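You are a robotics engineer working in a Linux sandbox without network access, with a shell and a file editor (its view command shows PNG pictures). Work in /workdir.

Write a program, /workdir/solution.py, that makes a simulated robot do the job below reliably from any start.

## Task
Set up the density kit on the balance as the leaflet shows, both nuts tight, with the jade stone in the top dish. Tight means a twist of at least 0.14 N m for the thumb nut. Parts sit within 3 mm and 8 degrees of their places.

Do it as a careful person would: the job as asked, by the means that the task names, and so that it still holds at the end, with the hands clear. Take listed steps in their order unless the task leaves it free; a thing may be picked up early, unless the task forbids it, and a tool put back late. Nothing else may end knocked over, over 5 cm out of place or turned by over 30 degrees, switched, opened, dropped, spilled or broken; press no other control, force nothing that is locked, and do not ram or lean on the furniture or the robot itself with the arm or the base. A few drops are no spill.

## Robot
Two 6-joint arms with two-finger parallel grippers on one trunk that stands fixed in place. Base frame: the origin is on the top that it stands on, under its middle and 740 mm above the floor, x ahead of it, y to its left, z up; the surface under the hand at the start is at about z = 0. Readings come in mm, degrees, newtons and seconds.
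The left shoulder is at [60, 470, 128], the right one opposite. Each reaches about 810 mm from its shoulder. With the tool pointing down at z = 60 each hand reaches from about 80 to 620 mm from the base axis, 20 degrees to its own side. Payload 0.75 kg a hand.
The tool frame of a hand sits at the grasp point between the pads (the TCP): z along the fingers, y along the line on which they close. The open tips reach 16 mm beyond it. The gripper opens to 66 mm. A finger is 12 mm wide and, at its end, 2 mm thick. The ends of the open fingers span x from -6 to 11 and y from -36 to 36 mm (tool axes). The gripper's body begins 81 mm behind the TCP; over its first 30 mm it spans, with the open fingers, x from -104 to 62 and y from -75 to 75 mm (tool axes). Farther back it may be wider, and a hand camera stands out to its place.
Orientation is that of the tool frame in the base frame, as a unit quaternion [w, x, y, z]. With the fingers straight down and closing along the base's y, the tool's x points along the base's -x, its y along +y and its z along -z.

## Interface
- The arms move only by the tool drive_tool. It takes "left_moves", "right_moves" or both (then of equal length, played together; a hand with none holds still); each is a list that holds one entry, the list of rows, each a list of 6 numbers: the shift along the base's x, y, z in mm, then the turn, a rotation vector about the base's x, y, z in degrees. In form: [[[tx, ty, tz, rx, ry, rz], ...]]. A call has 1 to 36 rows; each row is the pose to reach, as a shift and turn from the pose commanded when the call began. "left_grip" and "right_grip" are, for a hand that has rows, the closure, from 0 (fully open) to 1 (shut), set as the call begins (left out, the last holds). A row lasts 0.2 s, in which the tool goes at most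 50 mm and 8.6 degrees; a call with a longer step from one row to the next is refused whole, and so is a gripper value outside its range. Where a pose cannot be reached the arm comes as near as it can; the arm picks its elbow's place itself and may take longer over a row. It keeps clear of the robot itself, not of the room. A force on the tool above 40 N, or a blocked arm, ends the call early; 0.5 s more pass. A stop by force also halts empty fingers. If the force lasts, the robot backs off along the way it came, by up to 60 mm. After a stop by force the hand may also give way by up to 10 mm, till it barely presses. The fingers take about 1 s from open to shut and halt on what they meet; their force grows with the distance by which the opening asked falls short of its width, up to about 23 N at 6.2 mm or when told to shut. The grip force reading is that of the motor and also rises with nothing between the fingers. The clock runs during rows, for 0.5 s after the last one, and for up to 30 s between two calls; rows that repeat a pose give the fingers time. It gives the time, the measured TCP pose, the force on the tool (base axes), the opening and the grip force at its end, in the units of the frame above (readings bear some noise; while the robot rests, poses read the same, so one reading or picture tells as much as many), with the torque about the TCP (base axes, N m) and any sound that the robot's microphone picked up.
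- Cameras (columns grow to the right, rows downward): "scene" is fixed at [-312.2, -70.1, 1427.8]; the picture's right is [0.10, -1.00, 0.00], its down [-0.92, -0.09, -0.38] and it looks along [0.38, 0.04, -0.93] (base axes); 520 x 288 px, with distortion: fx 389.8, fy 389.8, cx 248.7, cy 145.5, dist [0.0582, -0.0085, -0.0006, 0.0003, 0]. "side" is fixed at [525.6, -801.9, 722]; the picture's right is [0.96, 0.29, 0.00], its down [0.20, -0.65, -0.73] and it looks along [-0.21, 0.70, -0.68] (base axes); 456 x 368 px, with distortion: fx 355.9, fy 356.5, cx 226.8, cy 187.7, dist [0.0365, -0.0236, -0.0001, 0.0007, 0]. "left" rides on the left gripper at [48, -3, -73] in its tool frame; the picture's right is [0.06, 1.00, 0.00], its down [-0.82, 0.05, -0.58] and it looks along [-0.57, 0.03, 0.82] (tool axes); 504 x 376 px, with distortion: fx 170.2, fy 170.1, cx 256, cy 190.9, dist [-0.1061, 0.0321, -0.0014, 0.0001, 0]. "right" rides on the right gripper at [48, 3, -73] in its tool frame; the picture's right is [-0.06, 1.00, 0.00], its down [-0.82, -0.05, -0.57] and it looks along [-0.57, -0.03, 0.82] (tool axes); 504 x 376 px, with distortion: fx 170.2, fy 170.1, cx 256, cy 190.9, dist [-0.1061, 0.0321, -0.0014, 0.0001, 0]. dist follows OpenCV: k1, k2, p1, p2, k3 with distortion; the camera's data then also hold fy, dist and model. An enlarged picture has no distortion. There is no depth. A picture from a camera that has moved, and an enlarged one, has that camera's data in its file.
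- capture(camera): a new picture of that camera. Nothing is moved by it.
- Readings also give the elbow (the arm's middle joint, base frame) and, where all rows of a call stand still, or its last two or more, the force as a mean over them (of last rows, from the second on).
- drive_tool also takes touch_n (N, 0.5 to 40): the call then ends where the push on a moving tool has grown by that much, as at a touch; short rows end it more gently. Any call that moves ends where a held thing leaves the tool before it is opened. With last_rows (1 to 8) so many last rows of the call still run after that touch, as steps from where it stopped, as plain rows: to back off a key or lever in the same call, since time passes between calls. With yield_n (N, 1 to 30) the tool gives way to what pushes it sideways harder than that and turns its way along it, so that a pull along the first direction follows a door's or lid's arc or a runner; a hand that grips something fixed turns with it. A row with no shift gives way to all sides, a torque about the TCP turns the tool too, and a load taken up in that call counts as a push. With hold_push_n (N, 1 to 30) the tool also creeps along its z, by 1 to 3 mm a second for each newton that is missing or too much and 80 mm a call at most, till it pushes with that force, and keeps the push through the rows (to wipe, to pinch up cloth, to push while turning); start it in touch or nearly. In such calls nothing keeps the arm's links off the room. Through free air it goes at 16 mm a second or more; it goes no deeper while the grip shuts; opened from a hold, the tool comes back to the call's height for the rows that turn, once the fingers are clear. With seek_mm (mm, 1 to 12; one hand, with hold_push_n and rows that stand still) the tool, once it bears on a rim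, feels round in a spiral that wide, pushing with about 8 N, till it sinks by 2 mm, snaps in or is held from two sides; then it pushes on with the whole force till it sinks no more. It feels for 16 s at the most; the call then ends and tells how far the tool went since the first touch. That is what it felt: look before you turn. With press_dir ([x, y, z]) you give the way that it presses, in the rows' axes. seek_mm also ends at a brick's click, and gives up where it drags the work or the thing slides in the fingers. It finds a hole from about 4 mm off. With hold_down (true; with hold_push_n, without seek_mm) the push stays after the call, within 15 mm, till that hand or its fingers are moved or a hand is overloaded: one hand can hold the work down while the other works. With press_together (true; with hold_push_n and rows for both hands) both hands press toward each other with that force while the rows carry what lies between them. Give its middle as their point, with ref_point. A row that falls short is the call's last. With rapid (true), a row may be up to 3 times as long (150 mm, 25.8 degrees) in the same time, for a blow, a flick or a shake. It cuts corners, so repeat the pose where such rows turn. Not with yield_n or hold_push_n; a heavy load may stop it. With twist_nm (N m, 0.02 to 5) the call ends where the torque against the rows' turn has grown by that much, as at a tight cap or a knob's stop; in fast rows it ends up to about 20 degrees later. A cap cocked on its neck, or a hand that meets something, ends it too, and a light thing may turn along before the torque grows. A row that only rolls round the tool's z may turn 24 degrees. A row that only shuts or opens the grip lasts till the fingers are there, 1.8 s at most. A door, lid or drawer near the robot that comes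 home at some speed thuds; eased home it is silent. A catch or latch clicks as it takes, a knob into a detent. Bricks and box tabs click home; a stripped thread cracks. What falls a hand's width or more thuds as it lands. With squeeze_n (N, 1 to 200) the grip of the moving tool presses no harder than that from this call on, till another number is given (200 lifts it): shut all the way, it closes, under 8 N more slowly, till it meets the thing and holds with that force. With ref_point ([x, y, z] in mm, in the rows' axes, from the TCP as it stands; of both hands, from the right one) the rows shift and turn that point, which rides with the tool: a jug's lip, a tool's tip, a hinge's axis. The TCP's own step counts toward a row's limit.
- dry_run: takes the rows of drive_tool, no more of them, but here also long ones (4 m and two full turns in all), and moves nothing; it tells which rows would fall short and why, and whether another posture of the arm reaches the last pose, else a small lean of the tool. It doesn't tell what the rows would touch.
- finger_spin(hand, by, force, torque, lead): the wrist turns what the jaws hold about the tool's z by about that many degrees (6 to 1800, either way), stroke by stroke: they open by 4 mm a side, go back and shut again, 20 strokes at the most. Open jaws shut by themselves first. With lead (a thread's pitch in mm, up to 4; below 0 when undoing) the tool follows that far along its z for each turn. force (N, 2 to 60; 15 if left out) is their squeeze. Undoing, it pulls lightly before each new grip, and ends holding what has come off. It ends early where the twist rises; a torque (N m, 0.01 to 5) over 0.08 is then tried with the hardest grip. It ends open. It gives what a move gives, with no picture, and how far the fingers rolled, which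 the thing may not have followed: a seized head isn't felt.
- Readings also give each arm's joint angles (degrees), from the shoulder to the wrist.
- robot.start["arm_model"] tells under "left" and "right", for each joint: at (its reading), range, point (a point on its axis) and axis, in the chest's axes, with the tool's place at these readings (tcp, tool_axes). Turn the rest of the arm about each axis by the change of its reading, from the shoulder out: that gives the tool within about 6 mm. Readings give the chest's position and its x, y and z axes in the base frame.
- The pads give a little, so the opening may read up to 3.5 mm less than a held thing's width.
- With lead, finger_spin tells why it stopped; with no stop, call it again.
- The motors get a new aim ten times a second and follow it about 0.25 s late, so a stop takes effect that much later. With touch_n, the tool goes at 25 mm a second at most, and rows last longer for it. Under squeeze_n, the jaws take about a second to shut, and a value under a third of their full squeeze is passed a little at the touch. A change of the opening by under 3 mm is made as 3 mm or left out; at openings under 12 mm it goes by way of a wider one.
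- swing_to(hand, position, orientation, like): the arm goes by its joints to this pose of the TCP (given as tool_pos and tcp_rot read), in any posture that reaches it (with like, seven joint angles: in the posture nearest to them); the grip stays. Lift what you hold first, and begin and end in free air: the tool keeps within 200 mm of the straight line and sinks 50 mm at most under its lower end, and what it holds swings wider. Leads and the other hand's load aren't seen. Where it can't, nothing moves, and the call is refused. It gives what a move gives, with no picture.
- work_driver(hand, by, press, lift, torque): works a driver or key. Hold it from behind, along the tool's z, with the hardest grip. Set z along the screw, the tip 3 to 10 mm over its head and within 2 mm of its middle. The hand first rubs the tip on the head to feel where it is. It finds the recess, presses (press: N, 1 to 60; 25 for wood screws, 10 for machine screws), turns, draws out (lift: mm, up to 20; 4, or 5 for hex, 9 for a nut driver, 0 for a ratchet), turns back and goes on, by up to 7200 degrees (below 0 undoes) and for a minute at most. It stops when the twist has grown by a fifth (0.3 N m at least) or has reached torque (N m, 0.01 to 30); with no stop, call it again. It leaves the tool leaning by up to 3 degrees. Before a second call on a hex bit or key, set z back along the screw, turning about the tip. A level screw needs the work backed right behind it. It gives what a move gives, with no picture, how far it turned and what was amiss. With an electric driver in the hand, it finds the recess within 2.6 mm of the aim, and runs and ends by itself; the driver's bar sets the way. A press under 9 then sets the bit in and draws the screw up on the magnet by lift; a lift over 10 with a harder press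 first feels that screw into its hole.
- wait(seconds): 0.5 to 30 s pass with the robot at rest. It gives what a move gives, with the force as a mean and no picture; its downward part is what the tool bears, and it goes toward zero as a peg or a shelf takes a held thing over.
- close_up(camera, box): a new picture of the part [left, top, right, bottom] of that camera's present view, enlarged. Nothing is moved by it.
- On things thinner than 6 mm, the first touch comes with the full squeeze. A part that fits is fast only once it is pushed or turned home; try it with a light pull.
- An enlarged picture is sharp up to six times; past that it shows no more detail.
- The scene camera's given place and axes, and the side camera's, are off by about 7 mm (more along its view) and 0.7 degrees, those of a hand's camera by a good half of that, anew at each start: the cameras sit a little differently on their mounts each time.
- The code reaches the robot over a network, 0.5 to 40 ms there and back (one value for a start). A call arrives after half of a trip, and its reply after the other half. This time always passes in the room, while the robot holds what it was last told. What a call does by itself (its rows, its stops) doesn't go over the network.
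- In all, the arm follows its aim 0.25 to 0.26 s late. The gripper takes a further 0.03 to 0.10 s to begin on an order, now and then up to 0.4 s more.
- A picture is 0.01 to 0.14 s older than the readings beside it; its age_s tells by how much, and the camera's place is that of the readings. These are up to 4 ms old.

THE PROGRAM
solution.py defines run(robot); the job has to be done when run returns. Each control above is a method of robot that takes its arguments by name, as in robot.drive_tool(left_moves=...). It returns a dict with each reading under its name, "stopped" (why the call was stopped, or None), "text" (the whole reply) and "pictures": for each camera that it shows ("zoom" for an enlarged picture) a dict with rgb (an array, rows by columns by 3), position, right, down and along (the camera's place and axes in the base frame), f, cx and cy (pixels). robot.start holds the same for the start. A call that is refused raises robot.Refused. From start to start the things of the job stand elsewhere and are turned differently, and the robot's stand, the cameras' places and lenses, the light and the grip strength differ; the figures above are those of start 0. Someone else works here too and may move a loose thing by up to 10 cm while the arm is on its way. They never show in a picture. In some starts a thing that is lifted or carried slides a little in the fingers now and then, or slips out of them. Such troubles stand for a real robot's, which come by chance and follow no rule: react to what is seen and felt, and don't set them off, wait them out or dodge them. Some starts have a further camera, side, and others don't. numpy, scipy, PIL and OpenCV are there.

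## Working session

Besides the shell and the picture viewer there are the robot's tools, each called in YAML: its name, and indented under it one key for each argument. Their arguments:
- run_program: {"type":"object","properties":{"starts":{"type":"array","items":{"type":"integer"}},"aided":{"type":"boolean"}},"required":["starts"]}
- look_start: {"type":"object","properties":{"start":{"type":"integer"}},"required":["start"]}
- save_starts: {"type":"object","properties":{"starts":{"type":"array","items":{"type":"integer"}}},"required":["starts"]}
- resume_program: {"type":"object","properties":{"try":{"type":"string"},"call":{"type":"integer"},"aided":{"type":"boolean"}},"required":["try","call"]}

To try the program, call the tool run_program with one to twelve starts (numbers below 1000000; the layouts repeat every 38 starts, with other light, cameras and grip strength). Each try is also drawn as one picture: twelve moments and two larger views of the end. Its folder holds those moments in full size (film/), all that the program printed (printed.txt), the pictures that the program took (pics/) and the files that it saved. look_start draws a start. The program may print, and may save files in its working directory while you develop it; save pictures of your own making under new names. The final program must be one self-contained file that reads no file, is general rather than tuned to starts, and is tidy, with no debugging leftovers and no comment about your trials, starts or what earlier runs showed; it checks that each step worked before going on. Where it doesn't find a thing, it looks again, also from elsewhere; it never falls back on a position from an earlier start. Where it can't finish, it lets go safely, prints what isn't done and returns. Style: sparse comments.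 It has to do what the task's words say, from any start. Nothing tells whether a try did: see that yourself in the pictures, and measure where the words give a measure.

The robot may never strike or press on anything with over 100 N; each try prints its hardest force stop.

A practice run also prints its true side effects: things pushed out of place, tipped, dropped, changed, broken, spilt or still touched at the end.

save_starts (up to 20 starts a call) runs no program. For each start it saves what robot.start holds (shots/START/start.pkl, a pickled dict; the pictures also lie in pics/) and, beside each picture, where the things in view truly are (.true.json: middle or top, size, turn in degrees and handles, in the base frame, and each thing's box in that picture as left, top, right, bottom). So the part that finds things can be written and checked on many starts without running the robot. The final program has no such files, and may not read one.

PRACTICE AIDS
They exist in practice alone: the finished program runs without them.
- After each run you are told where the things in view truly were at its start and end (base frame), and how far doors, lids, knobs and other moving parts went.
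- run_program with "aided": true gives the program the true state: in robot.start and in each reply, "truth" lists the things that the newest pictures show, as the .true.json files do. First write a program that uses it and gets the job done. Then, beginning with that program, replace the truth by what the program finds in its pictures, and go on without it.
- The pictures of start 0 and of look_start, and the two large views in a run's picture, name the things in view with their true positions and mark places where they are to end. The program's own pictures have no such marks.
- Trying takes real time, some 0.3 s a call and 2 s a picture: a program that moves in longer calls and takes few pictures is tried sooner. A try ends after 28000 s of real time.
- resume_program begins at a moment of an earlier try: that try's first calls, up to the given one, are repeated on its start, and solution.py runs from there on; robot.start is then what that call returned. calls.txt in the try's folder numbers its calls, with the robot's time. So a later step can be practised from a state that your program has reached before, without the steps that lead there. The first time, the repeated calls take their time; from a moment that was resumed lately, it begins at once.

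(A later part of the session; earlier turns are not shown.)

run_program:
  starts: [2,3,4,6,7,8,11,12,13,15,18,19]
  aided: true

```text
start 2: the program ran to its end; ended at 311 s after 229 calls; force stops 0; side effects: sg post is still touched; picture: runs/011_start2/film.png
truly, at the start (base frame, mm): density balance middle [301.0, -59.0, 32.0], turned -84.0 degrees; dust collar middle [142.0, -6.0, 5.0], turned -33.0 degrees; weighing frame middle [376.0, 155.0, 76.0], turned -65.0 degrees; counterweight middle [143.0, -325.0, 6.0], turned 123.0 degrees; counterweight middle [225.0, -359.0, 6.0], turned -179.0 degrees; beaker bridge middle [165.0, 333.0, 28.0], turned 163.0 degrees; small beaker middle [117.0, 92.0, 35.0], turned -175.0 degrees; thermometer post middle [466.0, -65.0, 5.0], turned 94.0 degrees; thermometer middle [357.0, -316.0, 102.0], turned -100.0 degrees; cross bar middle [239.0, 183.0, 5.0], turned 98.0 degrees; basket hanger middle [347.0, -372.0, 86.0], turned -100.0 degrees; weighing dish middle [188.0, -438.0, 9.0], turned 176.0 degrees; jade stone middle [254.0, 409.0, 7.0], turned -93.0 degrees; thumb nut middle [521.0, -351.0, 7.0], turned 59.0 degrees; thumb nut middle [433.0, -189.0, 7.0], turned -75.0 degrees; leaflet middle [625.0, -22.0, 133.0], turned -91.0 degrees
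truly, at the end (base frame, mm): density balance middle [301.0, -59.0, 32.0], turned -84.0 degrees; dust collar middle [142.0, -6.0, 5.0], turned -33.0 degrees; weighing frame middle [376.0, 155.0, 76.0], turned -65.0 degrees; counterweight middle [143.0, -325.0, 6.0], turned 123.0 degrees; counterweight middle [225.0, -359.0, 6.0], turned -179.0 degrees; beaker bridge middle [321.0, -57.0, 64.0], turned 96.0 degrees; small beaker middle [117.0, 92.0, 35.0], turned -175.0 degrees; thermometer post middle [293.0, -58.0, 129.0], turned -83.0 degrees; thermometer middle [357.0, -316.0, 102.0], turned -100.0 degrees; cross bar middle [239.0, 183.0, 5.0], turned 98.0 degrees; basket hanger middle [347.0, -372.0, 86.0], turned -100.0 degrees; weighing dish middle [188.0, -438.0, 9.0], turned 176.0 degrees; jade stone middle [254.0, 409.0, 7.0], turned -93.0 degrees; thumb nut middle [521.0, -351.0, 7.0], turned 59.0 degrees; thumb nut middle [433.0, -189.0, 7.0], turned -75.0 degrees; parts holder middle [362.0, -322.0, 64.0], turned -100.0 degrees
n.py", line 1683, in mount
    self.insert(arm, base, seat, s)
    ~~~~~~~~~~~^^^^^^^^^^^^^^^^^^^^
  File "solution.py", line 1775, in w
    r = fn(*a, **k)
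  File "solution.py", line 1605, in insert
    raise Trouble('the %s does not go in' % thing.name)
<run_path>.Trouble: the post does not go in

start 3: the program ran to its end; ended at 318 s after 222 calls; force stops 0; side effects: sg bar is still touched; picture: runs/011_start3/film.png
truly, at the start (base frame, mm): density balance middle [344.0, -85.0, 32.0], turned -2.0 degrees; dust collar middle [236.0, -316.0, 5.0], turned 26.0 degrees; weighing frame middle [334.0, 157.0, 76.0], turned -88.0 degrees; counterweight middle [229.0, 70.0, 6.0], turned 33.0 degrees; counterweight middle [504.0, -313.0, 6.0], turned 107.0 degrees; beaker bridge middle [180.0, 247.0, 28.0], turned 87.0 degrees; small beaker middle [403.0, 188.0, 35.0], turned -163.0 degrees; thermometer post middle [138.0, 30.0, 5.0], turned 35.0 degrees; thermometer middle [406.0, -309.0, 102.0], turned -86.0 degrees; cross bar middle [261.0, 396.0, 5.0], turned -171.0 degrees; basket hanger middle [410.0, -366.0, 86.0], turned -86.0 degrees; weighing dish middle [336.0, -424.0, 9.0], turned -60.0 degrees; jade stone middle [249.0, 120.0, 7.0], turned 162.0 degrees; thumb nut middle [212.0, -187.0, 7.0], turned -179.0 degrees; thumb nut middle [111.0, -194.0, 7.0], turned -126.0 degrees; leaflet middle [619.0, -50.0, 133.0], turned -90.0 degrees
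truly, at the end (base frame, mm): density balance middle [344.0, -85.0, 32.0], turned -2.0 degrees; dust collar middle [236.0, -316.0, 5.0], turned 26.0 degrees; weighing frame middle [345.0, -65.0, 129.0], turned 177.0 degrees; counterweight middle [229.0, 70.0, 6.0], turned 33.0 degrees; counterweight middle [504.0, -313.0, 6.0], turned 107.0 degrees; beaker bridge middle [180.0, 247.0, 28.0], turned 87.0 degrees; small beaker middle [403.0, 188.0, 35.0], turned -163.0 degrees; thermometer post middle [138.0, 30.0, 5.0], turned 35.0 degrees; thermometer middle [406.0, -309.0, 102.0], turned -86.0 degrees; cross bar middle [341.0, -58.0, 204.0], turned 17.0 degrees; basket hanger middle [410.0, -366.0, 86.0], turned -86.0 degrees; weighing dish middle [336.0, -424.0, 9.0], turned -60.0 degrees; jade stone middle [249.0, 120.0, 7.0], turned 162.0 degrees; thumb nut middle [212.0, -187.0, 7.0], turned -179.0 degrees; thumb nut middle [111.0, -194.0, 7.0], turned -126.0 degrees; leaflet middle [619.0, -50.0, 133.0], turned -90.0 degrees
on.py", line 1683, in mount
    self.insert(arm, base, seat, s)
    ~~~~~~~~~~~^^^^^^^^^^^^^^^^^^^^
  File "solution.py", line 1775, in w
    r = fn(*a, **k)
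  File "solution.py", line 1605, in insert
    raise Trouble('the %s does not go in' % thing.name)
<run_path>.Trouble: the bar does not go in

start 4: the program ran to its end; ended at 643 s after 316 calls; force stops 0; side effects: none; picture: runs/011_start4/film.png
truly, at the start (base frame, mm): density balance middle [349.0, -59.0, 32.0], turned 6.0 degrees; dust collar middle [206.0, -449.0, 5.0], turned 169.0 degrees; weighing frame middle [411.0, 228.0, 76.0], turned -85.0 degrees; counterweight middle [56.0, -66.0, 6.0], turned 150.0 degrees; counterweight middle [112.0, -226.0, 6.0], turned 69.0 degrees; beaker bridge middle [161.0, 89.0, 28.0], turned 15.0 degrees; small beaker middle [150.0, 278.0, 35.0], turned -79.0 degrees; thermometer post middle [258.0, -315.0, 5.0], turned -150.0 degrees; thermometer middle [414.0, -290.0, 102.0], turned -90.0 degrees; cross bar middle [313.0, 212.0, 5.0], turned 123.0 degrees; basket hanger middle [414.0, -347.0, 86.0], turned -90.0 degrees; weighing dish middle [543.0, -359.0, 9.0], turned 66.0 degrees; jade stone middle [525.0, 237.0, 7.0], turned 132.0 degrees; thumb nut middle [359.0, -289.0, 7.0], turned -26.0 degrees; thumb nut middle [185.0, -354.0, 7.0], turned 57.0 degrees; leaflet middle [600.0, -86.0, 133.0], turned -91.0 degrees
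truly, at the end (base frame, mm): density balance middle [349.0, -59.0, 32.0], turned 6.0 degrees; dust collar middle [206.0, -449.0, 5.0], turned 169.0 degrees; weighing frame middle [343.0, -40.0, 129.0], turned -174.0 degrees; counterweight middle [56.0, -66.0, 6.0], turned 150.0 degrees; counterweight middle [112.0, -226.0, 6.0], turned 69.0 degrees; beaker bridge middle [161.0, 89.0, 28.0], turned 15.0 degrees; small beaker middle [150.0, 278.0, 35.0], turned -79.0 degrees; thermometer post middle [258.0, -315.0, 5.0], turned -150.0 degrees; thermometer middle [414.0, -290.0, 102.0], turned -90.0 degrees; cross bar middle [339.0, -40.0, 187.0], turned 6.0 degrees; basket hanger middle [414.0, -347.0, 86.0], turned -90.0 degrees; weighing dish middle [543.0, -359.0, 9.0], turned 66.0 degrees; jade stone middle [525.0, 237.0, 7.0], turned 132.0 degrees; thumb nut middle [359.0, -289.0, 7.0], turned -26.0 degrees; thumb nut middle [289.0, -45.0, 196.0], turned 180.0 degrees; leaflet middle [600.0, -86.0, 133.0], turned -91.0 degrees

start 6: the program ran to its end; ended at 244 s after 175 calls; force stops 0; side effects: none; picture: runs/011_start6/film.png
truly, at the start (base frame, mm): density balance middle [315.0, -7.0, 32.0], turned 98.0 degrees; dust collar middle [324.0, -217.0, 5.0], turned 148.0 degrees; weighing frame middle [410.0, 245.0, 76.0], turned -90.0 degrees; counterweight middle [334.0, -422.0, 6.0], turned 168.0 degrees; counterweight middle [76.0, -170.0, 6.0], turned 159.0 degrees; beaker bridge middle [339.0, 207.0, 28.0], turned -179.0 degrees; small beaker middle [231.0, 198.0, 35.0], turned -30.0 degrees; thermometer post middle [351.0, -312.0, 5.0], turned 26.0 degrees; thermometer middle [417.0, -238.0, 102.0], turned -88.0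 degrees; cross bar middle [128.0, 225.0, 5.0], turned -111.0 degrees; basket hanger middle [419.0, -295.0, 86.0], turned -88.0 degrees; weighing dish middle [208.0, -196.0, 9.0], turned -13.0 degrees; jade stone middle [272.0, 304.0, 7.0], turned 15.0 degrees; thumb nut middle [528.0, -218.0, 7.0], turned -1.0 degrees; thumb nut middle [172.0, -368.0, 7.0], turned 12.0 degrees; parts holder middle [423.0, -243.0, 64.0], turned -88.0 degrees
truly, at the end (base frame, mm): density balance middle [315.0, -7.0, 32.0], turned 98.0 degrees; dust collar middle [324.0, -217.0, 5.0], turned 148.0 degrees; weighing frame middle [410.0, 245.0, 76.0], turned -90.0 degrees; counterweight middle [334.0, -422.0, 6.0], turned 168.0 degrees; counterweight middle [76.0, -170.0, 6.0], turned 159.0 degrees; beaker bridge middle [296.0, -9.0, 64.0], turned -82.0 degrees; small beaker middle [231.0, 198.0, 35.0], turned -30.0 degrees; thermometer post middle [324.0, -5.0, 114.0], turned 98.0 degrees; thermometer middle [312.0, -7.0, 126.0], turned -52.0 degrees; cross bar middle [128.0, 225.0, 5.0], turned -111.0 degrees; basket hanger middle [419.0, -294.0, 86.0], turned -88.0 degrees; weighing dish middle [208.0, -196.0, 9.0], turned -13.0 degrees; jade stone middle [272.0, 304.0, 7.0], turned 15.0 degrees; thumb nut middle [528.0, -218.0, 7.0], turned -1.0 degrees; thumb nut middle [172.0, -368.0, 7.0], turned 12.0 degrees; leaflet middle [553.0, 94.0, 133.0], turned -88.0 degrees

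start 7: the program ran to its end; ended at 122 s after 105 calls; force stops 0; side effects: none; picture: runs/011_start7/film.png
truly, at the start (base frame, mm): density balance middle [342.0, -63.0, 32.0], turned -105.0 degrees; dust collar middle [153.0, 10.0, 5.0], turned -88.0 degrees; weighing frame middle [393.0, 187.0, 76.0], turned -92.0 degrees; counterweight middle [490.0, -113.0, 6.0], turned 27.0 degrees; counterweight middle [193.0, -432.0, 6.0], turned -108.0 degrees; beaker bridge middle [239.0, 246.0, 28.0], turned 94.0 degrees; small beaker middle [407.0, 379.0, 35.0], turned 3.0 degrees; thermometer post middle [374.0, -467.0, 5.0], turned 93.0 degrees; thermometer middle [339.0, -291.0, 102.0], turned -102.0 degrees; cross bar middle [335.0, 250.0, 5.0], turned -90.0 degrees; basket hanger middle [327.0, -347.0, 86.0], turned -102.0 degrees; weighing dish middle [261.0, -325.0, 9.0], turned 177.0 degrees; jade stone middle [477.0, 212.0, 7.0], turned 97.0 degrees; thumb nut middle [167.0, -248.0, 7.0], turned 109.0 degrees; thumb nut middle [204.0, -323.0, 7.0], turned -66.0 degrees; leaflet middle [619.0, -50.0, 133.0], turned -90.0 degrees
truly, at the end (base frame, mm): density balance middle [342.0, -63.0, 32.0], turned -105.0 degrees; dust collar middle [153.0, 10.0, 5.0], turned -88.0 degrees; weighing frame middle [362.0, -69.0, 129.0], turned -105.0 degrees; counterweight middle [490.0, -113.0, 6.0], turned 27.0 degrees; counterweight middle [193.0, -432.0, 6.0], turned -108.0 degrees; beaker bridge middle [239.0, 246.0, 28.0], turned 94.0 degrees; small beaker middle [407.0, 379.0, 35.0], turned 3.0 degrees; thermometer post middle [374.0, -467.0, 5.0], turned 93.0 degrees; thermometer middle [339.0, -291.0, 102.0], turned -102.0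 degrees; cross bar middle [335.0, 250.0, 5.0], turned -90.0 degrees; basket hanger middle [327.0, -347.0, 86.0], turned -102.0 degrees; weighing dish middle [261.0, -325.0, 9.0], turned 177.0 degrees; jade stone middle [477.0, 212.0, 7.0], turned 97.0 degrees; thumb nut middle [167.0, -248.0, 7.0], turned 109.0 degrees; thumb nut middle [204.0, -323.0, 7.0], turned -66.0 degrees; leaflet middle [619.0, -50.0, 133.0], turned -90.0 degrees
"solution.py", line 1682, in mount
    arm, seat = self.fetch(thing, base, seat, s)
                ~~~~~~~~~~^^^^^^^^^^^^^^^^^^^^^^
  File "solution.py", line 1674, in fetch
    raise Trouble('no grip brings the %s to its place' % thing.name)
<run_path>.Trouble: no grip brings the bar to its place

start 8: the program ran to its end; ended at 222 s after 173 calls; force stops 0; side effects: none; picture: runs/011_start8/film.png
truly, at the start (base frame, mm): density balance middle [372.0, -85.0, 32.0], turned -170.0 degrees; dust collar middle [567.0, -354.0, 5.0], turned 168.0 degrees; weighing frame middle [373.0, 149.0, 76.0], turned -108.0 degrees; counterweight middle [276.0, -306.0, 6.0], turned 34.0 degrees; counterweight middle [196.0, -112.0, 6.0], turned 115.0 degrees; beaker bridge middle [131.0, 65.0, 28.0], turned -83.0 degrees; small beaker middle [268.0, 255.0, 35.0], turned 170.0 degrees; thermometer post middle [184.0, -368.0, 5.0], turned -165.0 degrees; thermometer middle [391.0, -326.0, 102.0], turned -90.0 degrees; cross bar middle [182.0, 336.0, 5.0], turned 107.0 degrees; basket hanger middle [391.0, -383.0, 86.0], turned -90.0 degrees; weighing dish middle [324.0, -397.0, 9.0], turned -171.0 degrees; jade stone middle [479.0, 84.0, 7.0], turned -41.0 degrees; thumb nut middle [181.0, -28.0, 7.0], turned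 -112.0 degrees; thumb nut middle [467.0, -446.0, 7.0], turned 117.0 degrees; leaflet middle [617.0, -65.0, 133.0], turned -89.0 degrees
truly, at the end (base frame, mm): density balance middle [372.0, -85.0, 32.0], turned -170.0 degrees; dust collar middle [567.0, -354.0, 5.0], turned 168.0 degrees; weighing frame middle [373.0, 149.0, 76.0], turned -108.0 degrees; counterweight middle [276.0, -306.0, 6.0], turned 34.0 degrees; counterweight middle [196.0, -112.0, 6.0], turned 115.0 degrees; beaker bridge middle [375.0, -105.0, 64.0], turned -170.0 degrees; small beaker middle [268.0, 255.0, 35.0], turned 170.0 degrees; thermometer post middle [370.0, -76.0, 114.0], turned -170.0 degrees; thermometer middle [372.0, -88.0, 126.0], turned -65.0 degrees; cross bar middle [182.0, 336.0, 5.0], turned 107.0 degrees; basket hanger middle [391.0, -383.0, 86.0], turned -90.0 degrees; weighing dish middle [324.0, -397.0, 9.0], turned -171.0 degrees; jade stone middle [479.0, 84.0, 7.0], turned -41.0 degrees; thumb nut middle [181.0, -28.0, 7.0], turned -112.0 degrees; thumb nut middle [467.0, -446.0, 7.0], turned 117.0 degrees; leaflet middle [617.0, -65.0, 133.0], turned -89.0 degrees

start 11: the program ran to its end; ended at 203 s after 156 calls; force stops 0; side effects: none; picture: runs/011_start11/film.png
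truly, at the start (base frame, mm): density balance middle [330.0, 40.0, 32.0], turned -166.0 degrees; dust collar middle [287.0, -384.0, 5.0], turned 96.0 degrees; weighing frame middle [401.0, 281.0, 76.0], turned -86.0 degrees; counterweight middle [482.0, -43.0, 6.0], turned -45.0 degrees; counterweight middle [520.0, -224.0, 6.0], turned 125.0 degrees; beaker bridge middle [311.0, 254.0, 28.0], turned 174.0 degrees; small beaker middle [147.0, 196.0, 35.0], turned -165.0 degrees; thermometer post middle [151.0, -274.0, 5.0], turned -96.0 degrees; thermometer middle [403.0, -229.0, 102.0], turned -84.0 degrees; cross bar middle [392.0, 443.0, 5.0], turned -177.0 degrees; basket hanger middle [409.0, -286.0, 86.0], turned -84.0 degrees; weighing dish middle [62.0, -58.0, 9.0], turned 0.0 degrees; jade stone middle [230.0, 266.0, 7.0], turned 4.0 degrees; thumb nut middle [285.0, -260.0, 7.0], turned -147.0 degrees; thumb nut middle [115.0, -182.0, 7.0], turned 180.0 degrees; parts holder middle [410.0, -233.0, 64.0], turned -84.0 degrees
truly, at the end (base frame, mm): density balance middle [330.0, 40.0, 32.0], turned -166.0 degrees; dust collar middle [335.0, 21.0, 47.0], turned 149.0 degrees; weighing frame middle [330.0, 19.0, 129.0], turned -166.0 degrees; counterweight middle [257.0, 0.0, 67.0], turned -121.0 degrees; counterweight middle [520.0, -224.0, 6.0], turned 125.0 degrees; beaker bridge middle [311.0, 254.0, 28.0], turned 174.0 degrees; small beaker middle [147.0, 196.0, 35.0], turned -165.0 degrees; thermometer post middle [151.0, -274.0, 5.0], turned -96.0 degrees; thermometer middle [403.0, -229.0, 102.0], turned -84.0 degrees; cross bar middle [392.0, 443.0, 5.0], turned -177.0 degrees; basket hanger middle [409.0, -286.0, 86.0], turned -84.0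 degrees; weighing dish middle [62.0, -58.0, 9.0], turned 0.0 degrees; jade stone middle [230.0, 266.0, 7.0], turned 4.0 degrees; thumb nut middle [285.0, -260.0, 7.0], turned -147.0 degrees; thumb nut middle [115.0, -182.0, 7.0], turned 180.0 degrees; parts holder middle [410.0, -233.0, 64.0], turned -84.0 degrees
lution.py", line 1682, in mount
    arm, seat = self.fetch(thing, base, seat, s)
                ~~~~~~~~~~^^^^^^^^^^^^^^^^^^^^^^
  File "solution.py", line 1674, in fetch
    raise Trouble('no grip brings the %s to its place' % thing.name)
<run_path>.Trouble: no grip brings the weight to its place

start 12: the program ran to its end; ended at 134 s after 114 calls; force stops 0; side effects: none; picture: runs/011_start12/film.png
truly, at the start (base frame, mm): density balance middle [327.0, -23.0, 32.0], turned -89.0 degrees; dust collar middle [89.0, 22.0, 5.0], turned 94.0 degrees; weighing frame middle [410.0, 195.0, 76.0], turned -90.0 degrees; counterweight middle [482.0, -92.0, 6.0], turned -120.0 degrees; counterweight middle [247.0, -202.0, 6.0], turned -130.0 degrees; beaker bridge middle [48.0, 172.0, 28.0], turned 152.0 degrees; small beaker middle [333.0, 185.0, 35.0], turned -113.0 degrees; thermometer post middle [478.0, -153.0, 5.0], turned -98.0 degrees; thermometer middle [424.0, -292.0, 102.0], turned -66.0 degrees; cross bar middle [202.0, 273.0, 5.0], turned 162.0 degrees; basket hanger middle [448.0, -344.0, 86.0], turned -66.0 degrees; weighing dish middle [224.0, -360.0, 9.0], turned -85.0 degrees; jade stone middle [481.0, 206.0, 7.0], turned -47.0 degrees; thumb nut middle [191.0, -126.0, 7.0], turned 41.0 degrees; thumb nut middle [325.0, -367.0, 7.0], turned -124.0 degrees; leaflet middle [621.0, -52.0, 133.0], turned -90.0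 degrees
truly, at the end (base frame, mm): density balance middle [327.0, -23.0, 32.0], turned -89.0 degrees; dust collar middle [89.0, 22.0, 5.0], turned 94.0 degrees; weighing frame middle [347.0, -22.0, 129.0], turned -89.0 degrees; counterweight middle [482.0, -92.0, 6.0], turned -120.0 degrees; counterweight middle [247.0, -202.0, 6.0], turned -130.0 degrees; beaker bridge middle [48.0, 172.0, 28.0], turned 152.0 degrees; small beaker middle [333.0, 185.0, 35.0], turned -113.0 degrees; thermometer post middle [478.0, -153.0, 5.0], turned -98.0 degrees; thermometer middle [424.0, -292.0, 102.0], turned -66.0 degrees; cross bar middle [202.0, 273.0, 5.0], turned 162.0 degrees; basket hanger middle [448.0, -344.0, 86.0], turned -66.0 degrees; weighing dish middle [224.0, -360.0, 9.0], turned -85.0 degrees; jade stone middle [481.0, 206.0, 7.0], turned -47.0 degrees; thumb nut middle [191.0, -126.0, 7.0], turned 41.0 degrees; thumb nut middle [325.0, -367.0, 7.0], turned -124.0 degrees; parts holder middle [432.0, -294.0, 64.0], turned -66.0 degrees
tch
    self.pick(arm, thing, G, width, s.lift)
    ~~~~~~~~~^^^^^^^^^^^^^^^^^^^^^^^^^^^^^^
  File "solution.py", line 1775, in w
    r = fn(*a, **k)
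  File "solution.py", line 1518, in pick
    raise Trouble('the %s is not where it was' % thing.name)
<run_path>.Trouble: the bar is not where it was

start 13: the program ran to its end; ended at 240 s after 180 calls; force stops 0; side effects: none; picture: runs/011_start13/film.png
truly, at the start (base frame, mm): density balance middle [332.0, -58.0, 32.0], turned -93.0 degrees; dust collar middle [150.0, 0.0, 5.0], turned -67.0 degrees; weighing frame middle [394.0, 245.0, 76.0], turned -97.0 degrees; counterweight middle [124.0, -334.0, 6.0], turned -121.0 degrees; counterweight middle [502.0, -383.0, 6.0], turned -140.0 degrees; beaker bridge middle [142.0, -111.0, 28.0], turned -19.0 degrees; small beaker middle [48.0, 209.0, 35.0], turned 26.0 degrees; thermometer post middle [218.0, -276.0, 5.0], turned -177.0 degrees; thermometer middle [372.0, -348.0, 102.0], turned -85.0 degrees; cross bar middle [296.0, 206.0, 5.0], turned 100.0 degrees; basket hanger middle [377.0, -405.0, 86.0], turned -85.0 degrees; weighing dish middle [306.0, -206.0, 9.0], turned 143.0 degrees; jade stone middle [116.0, 209.0, 7.0], turned 136.0 degrees; thumb nut middle [204.0, -432.0, 7.0], turned 46.0 degrees; thumb nut middle [370.0, -214.0, 7.0], turned 109.0 degrees; leaflet middle [577.0, 18.0, 133.0], turned -100.0 degrees
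truly, at the end (base frame, mm): density balance middle [332.0, -58.0, 32.0], turned -93.0 degrees; dust collar middle [150.0, 0.0, 5.0], turned -67.0 degrees; weighing frame middle [394.0, 245.0, 76.0], turned -97.0 degrees; counterweight middle [124.0, -334.0, 6.0], turned -121.0 degrees; counterweight middle [502.0, -383.0, 6.0], turned -140.0 degrees; beaker bridge middle [351.0, -59.0, 64.0], turned -94.0 degrees; small beaker middle [48.0, 209.0, 35.0], turned 26.0 degrees; thermometer post middle [322.0, -57.0, 114.0], turned -94.0 degrees; thermometer middle [334.0, -58.0, 126.0], turned -46.0 degrees; cross bar middle [296.0, 206.0, 5.0], turned 100.0 degrees; basket hanger middle [377.0, -405.0, 86.0], turned -85.0 degrees; weighing dish middle [306.0, -206.0, 9.0], turned 143.0 degrees; jade stone middle [116.0, 209.0, 7.0], turned 136.0 degrees; thumb nut middle [204.0, -432.0, 7.0], turned 46.0 degrees; thumb nut middle [370.0, -214.0, 7.0], turned 109.0 degrees; leaflet middle [577.0, 18.0, 133.0], turned -100.0 degrees

start 15: the program ran to its end; ended at 240 s after 178 calls; force stops 0; side effects: none; picture: runs/011_start15/film.png
truly, at the start (base frame, mm): density balance middle [403.0, -45.0, 32.0], turned -93.0 degrees; dust collar middle [220.0, -208.0, 5.0], turned -145.0 degrees; weighing frame middle [446.0, 187.0, 76.0], turned -101.0 degrees; counterweight middle [89.0, -187.0, 6.0], turned -111.0 degrees; counterweight middle [303.0, -201.0, 6.0], turned 3.0 degrees; beaker bridge middle [207.0, 61.0, 28.0], turned -7.0 degrees; small beaker middle [356.0, 377.0, 35.0], turned -152.0 degrees; thermometer post middle [270.0, -289.0, 5.0], turned 103.0 degrees; thermometer middle [410.0, -303.0, 102.0], turned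 -96.0 degrees; cross bar middle [335.0, 225.0, 5.0], turned 174.0 degrees; basket hanger middle [404.0, -359.0, 86.0], turned -96.0 degrees; weighing dish middle [190.0, -340.0, 9.0], turned -15.0 degrees; jade stone middle [130.0, 217.0, 7.0], turned -177.0 degrees; thumb nut middle [285.0, -432.0, 7.0], turned 34.0 degrees; thumb nut middle [490.0, -279.0, 7.0], turned -40.0 degrees; leaflet middle [619.0, -50.0, 133.0], turned -90.0 degrees
truly, at the end (base frame, mm): density balance middle [403.0, -45.0, 32.0], turned -93.0 degrees; dust collar middle [220.0, -208.0, 5.0], turned -145.0 degrees; weighing frame middle [423.0, -46.0, 129.0], turned -93.0 degrees; counterweight middle [89.0, -187.0, 6.0], turned -111.0 degrees; counterweight middle [303.0, -201.0, 6.0], turned 3.0 degrees; beaker bridge middle [423.0, -46.0, 64.0], turned -93.0 degrees; small beaker middle [423.0, -45.0, 110.0], turned 87.0 degrees; thermometer post middle [270.0, -289.0, 5.0], turned 103.0 degrees; thermometer middle [410.0, -303.0, 102.0], turned -96.0 degrees; cross bar middle [335.0, 225.0, 5.0], turned 174.0 degrees; basket hanger middle [404.0, -359.0, 86.0], turned -96.0 degrees; weighing dish middle [190.0, -340.0, 9.0], turned -15.0 degrees; jade stone middle [130.0, 217.0, 7.0], turned -177.0 degrees; thumb nut middle [285.0, -432.0, 7.0], turned 34.0 degrees; thumb nut middle [490.0, -279.0, 7.0], turned -40.0 degrees; leaflet middle [619.0, -50.0, 133.0], turned -90.0 degrees

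start 18: the program ran to its end; ended at 556 s after 288 calls; force stops 0; side effects: none; picture: runs/011_start18/film.png
truly, at the start (base frame, mm): density balance middle [255.0, -100.0, 32.0], turned -90.0 degrees; dust collar middle [405.0, -164.0, 5.0], turned -166.0 degrees; weighing frame middle [360.0, 169.0, 76.0], turned -98.0 degrees; counterweight middle [117.0, -43.0, 6.0], turned -16.0 degrees; counterweight middle [360.0, -414.0, 6.0], turned -88.0 degrees; beaker bridge middle [266.0, 361.0, 28.0], turned -39.0 degrees; small beaker middle [121.0, 183.0, 35.0], turned -137.0 degrees; thermometer post middle [417.0, -37.0, 5.0], turned -1.0 degrees; thermometer middle [395.0, -295.0, 102.0], turned -85.0 degrees; cross bar middle [288.0, 120.0, 5.0], turned -91.0 degrees; basket hanger middle [400.0, -352.0, 86.0], turned -85.0 degrees; weighing dish middle [100.0, -343.0, 9.0], turned -5.0 degrees; jade stone middle [218.0, 182.0, 7.0], turned -129.0 degrees; thumb nut middle [195.0, -409.0, 7.0], turned -140.0 degrees; thumb nut middle [124.0, -289.0, 7.0], turned 119.0 degrees; leaflet middle [560.0, -93.0, 133.0], turned -89.0 degrees
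truly, at the end (base frame, mm): density balance middle [255.0, -100.0, 32.0], turned -90.0 degrees; dust collar middle [405.0, -164.0, 5.0], turned -166.0 degrees; weighing frame middle [275.0, -96.0, 129.0], turned -90.0 degrees; counterweight middle [117.0, -43.0, 6.0], turned -16.0 degrees; counterweight middle [360.0, -414.0, 6.0], turned -88.0 degrees; beaker bridge middle [266.0, 361.0, 28.0], turned -39.0 degrees; small beaker middle [121.0, 183.0, 35.0], turned -137.0 degrees; thermometer post middle [417.0, -37.0, 5.0], turned -1.0 degrees; thermometer middle [395.0, -295.0, 102.0], turned -85.0 degrees; cross bar middle [274.0, -92.0, 187.0], turned -90.0 degrees; basket hanger middle [400.0, -352.0, 86.0], turned -85.0 degrees; weighing dish middle [100.0, -343.0, 9.0], turned -5.0 degrees; jade stone middle [218.0, 182.0, 7.0], turned -129.0 degrees; thumb nut middle [275.0, -42.0, 196.0], turned 3.0 degrees; thumb nut middle [124.0, -289.0, 7.0], turned 119.0 degrees; leaflet middle [560.0, -93.0, 133.0], turned -89.0 degrees

start 19: the program ran to its end; ended at 171 s after 133 calls; force stops 0; side effects: none; picture: runs/011_start19/film.png
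truly, at the start (base frame, mm): density balance middle [324.0, -86.0, 32.0], turned -94.0 degrees; dust collar middle [272.0, -280.0, 5.0], turned 5.0 degrees; weighing frame middle [399.0, 185.0, 76.0], turned -90.0 degrees; counterweight middle [468.0, -124.0, 6.0], turned 130.0 degrees; counterweight middle [484.0, -188.0, 6.0], turned -172.0 degrees; beaker bridge middle [221.0, 104.0, 28.0], turned -152.0 degrees; small beaker middle [463.0, 258.0, 35.0], turned 91.0 degrees; thermometer post middle [490.0, 104.0, 5.0], turned -32.0 degrees; thermometer middle [401.0, -307.0, 102.0], turned -88.0 degrees; cross bar middle [169.0, 316.0, 5.0], turned -117.0 degrees; basket hanger middle [404.0, -364.0, 86.0], turned -88.0 degrees; weighing dish middle [228.0, -483.0, 9.0], turned -14.0 degrees; jade stone middle [286.0, 259.0, 7.0], turned -144.0 degrees; thumb nut middle [185.0, -317.0, 7.0], turned 20.0 degrees; thumb nut middle [305.0, -423.0, 7.0], turned 50.0 degrees; leaflet middle [622.0, -40.0, 133.0], turned -90.0 degrees
truly, at the end (base frame, mm): density balance middle [324.0, -86.0, 32.0], turned -94.0 degrees; dust collar middle [272.0, -280.0, 5.0], turned 5.0 degrees; weighing frame middle [344.0, -88.0, 129.0], turned -94.0 degrees; counterweight middle [468.0, -124.0, 6.0], turned 130.0 degrees; counterweight middle [484.0, -188.0, 6.0], turned -172.0 degrees; beaker bridge middle [221.0, 104.0, 28.0], turned -152.0 degrees; small beaker middle [463.0, 258.0, 35.0], turned 91.0 degrees; thermometer post middle [490.0, 104.0, 5.0], turned -32.0 degrees; thermometer middle [401.0, -307.0, 102.0], turned -88.0 degrees; cross bar middle [169.0, 316.0, 5.0], turned -117.0 degrees; basket hanger middle [404.0, -364.0, 86.0], turned -88.0 degrees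; weighing dish middle [228.0, -483.0, 9.0], turned -14.0 degrees; jade stone middle [286.0, 259.0, 7.0], turned -144.0 degrees; thumb nut middle [185.0, -317.0, 7.0], turned 20.0 degrees; thumb nut middle [305.0, -423.0, 7.0], turned 50.0 degrees; parts holder middle [408.0, -311.0, 64.0], turned -88.0 degrees
n(arm, thing, G, width)
    ~~~~~~~~~~~~~^^^^^^^^^^^^^^^^^^^^^^
  File "solution.py", line 1775, in w
    r = fn(*a, **k)
  File "solution.py", line 1504, in close_on
    raise Trouble('the grip on the %s reads %.1f mm' % (thing.name, arm.width))
<run_path>.Trouble: the grip on the bar reads 0.0 mm
```

```bash
cd /workdir; ls; wc -l src/*.py *.py
```

```text
an1.py
an4.py
an5.py
an6.py
an_id.py
an_lag.py
build.py
cal_data.py
cal_fit.py
calls.py
dev.py
dev_tail.py
exp1.py
exp2.py
exp3.py
exp4.py
exp_common.py
m_bal.py
m_fing.py
m_parts.py
main_a.py
main_id.py
mont.py
off.py
pics
plans.py
runs
sheet.py
shots
solution.py
src
start0
t_plan.py
t_why.py
tmp
truth.py
v.py
   152 src/a_kin.py
   379 src/b_vision.py
   203 src/c_models.py
   130 src/d_belief.py
   181 src/e_arm.py
   255 src/f_plan.py
    65 src/g_eyes.py
   321 src/h_job.py
    18 an1.py
    20 an4.py
    41 an5.py
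    12 an6.py
     4 an_id.py
    34 an_lag.py
     8 build.py
    26 cal_data.py
    45 cal_fit.py
    12 calls.py
    74 dev.py
   123 dev_tail.py
    18 exp1.py
    47 exp2.py
    47 exp3.py
    20 exp4.py
    28 exp_common.py
    20 m_bal.py
    56 m_fing.py
    65 m_parts.py
   109 main_a.py
    43 main_id.py
    12 mont.py
     5 off.py
     5 plans.py
     7 sheet.py
  1922 solution.py
    37 t_plan.py
    22 t_why.py
     7 truth.py
     6 v.py
  4579 total
```

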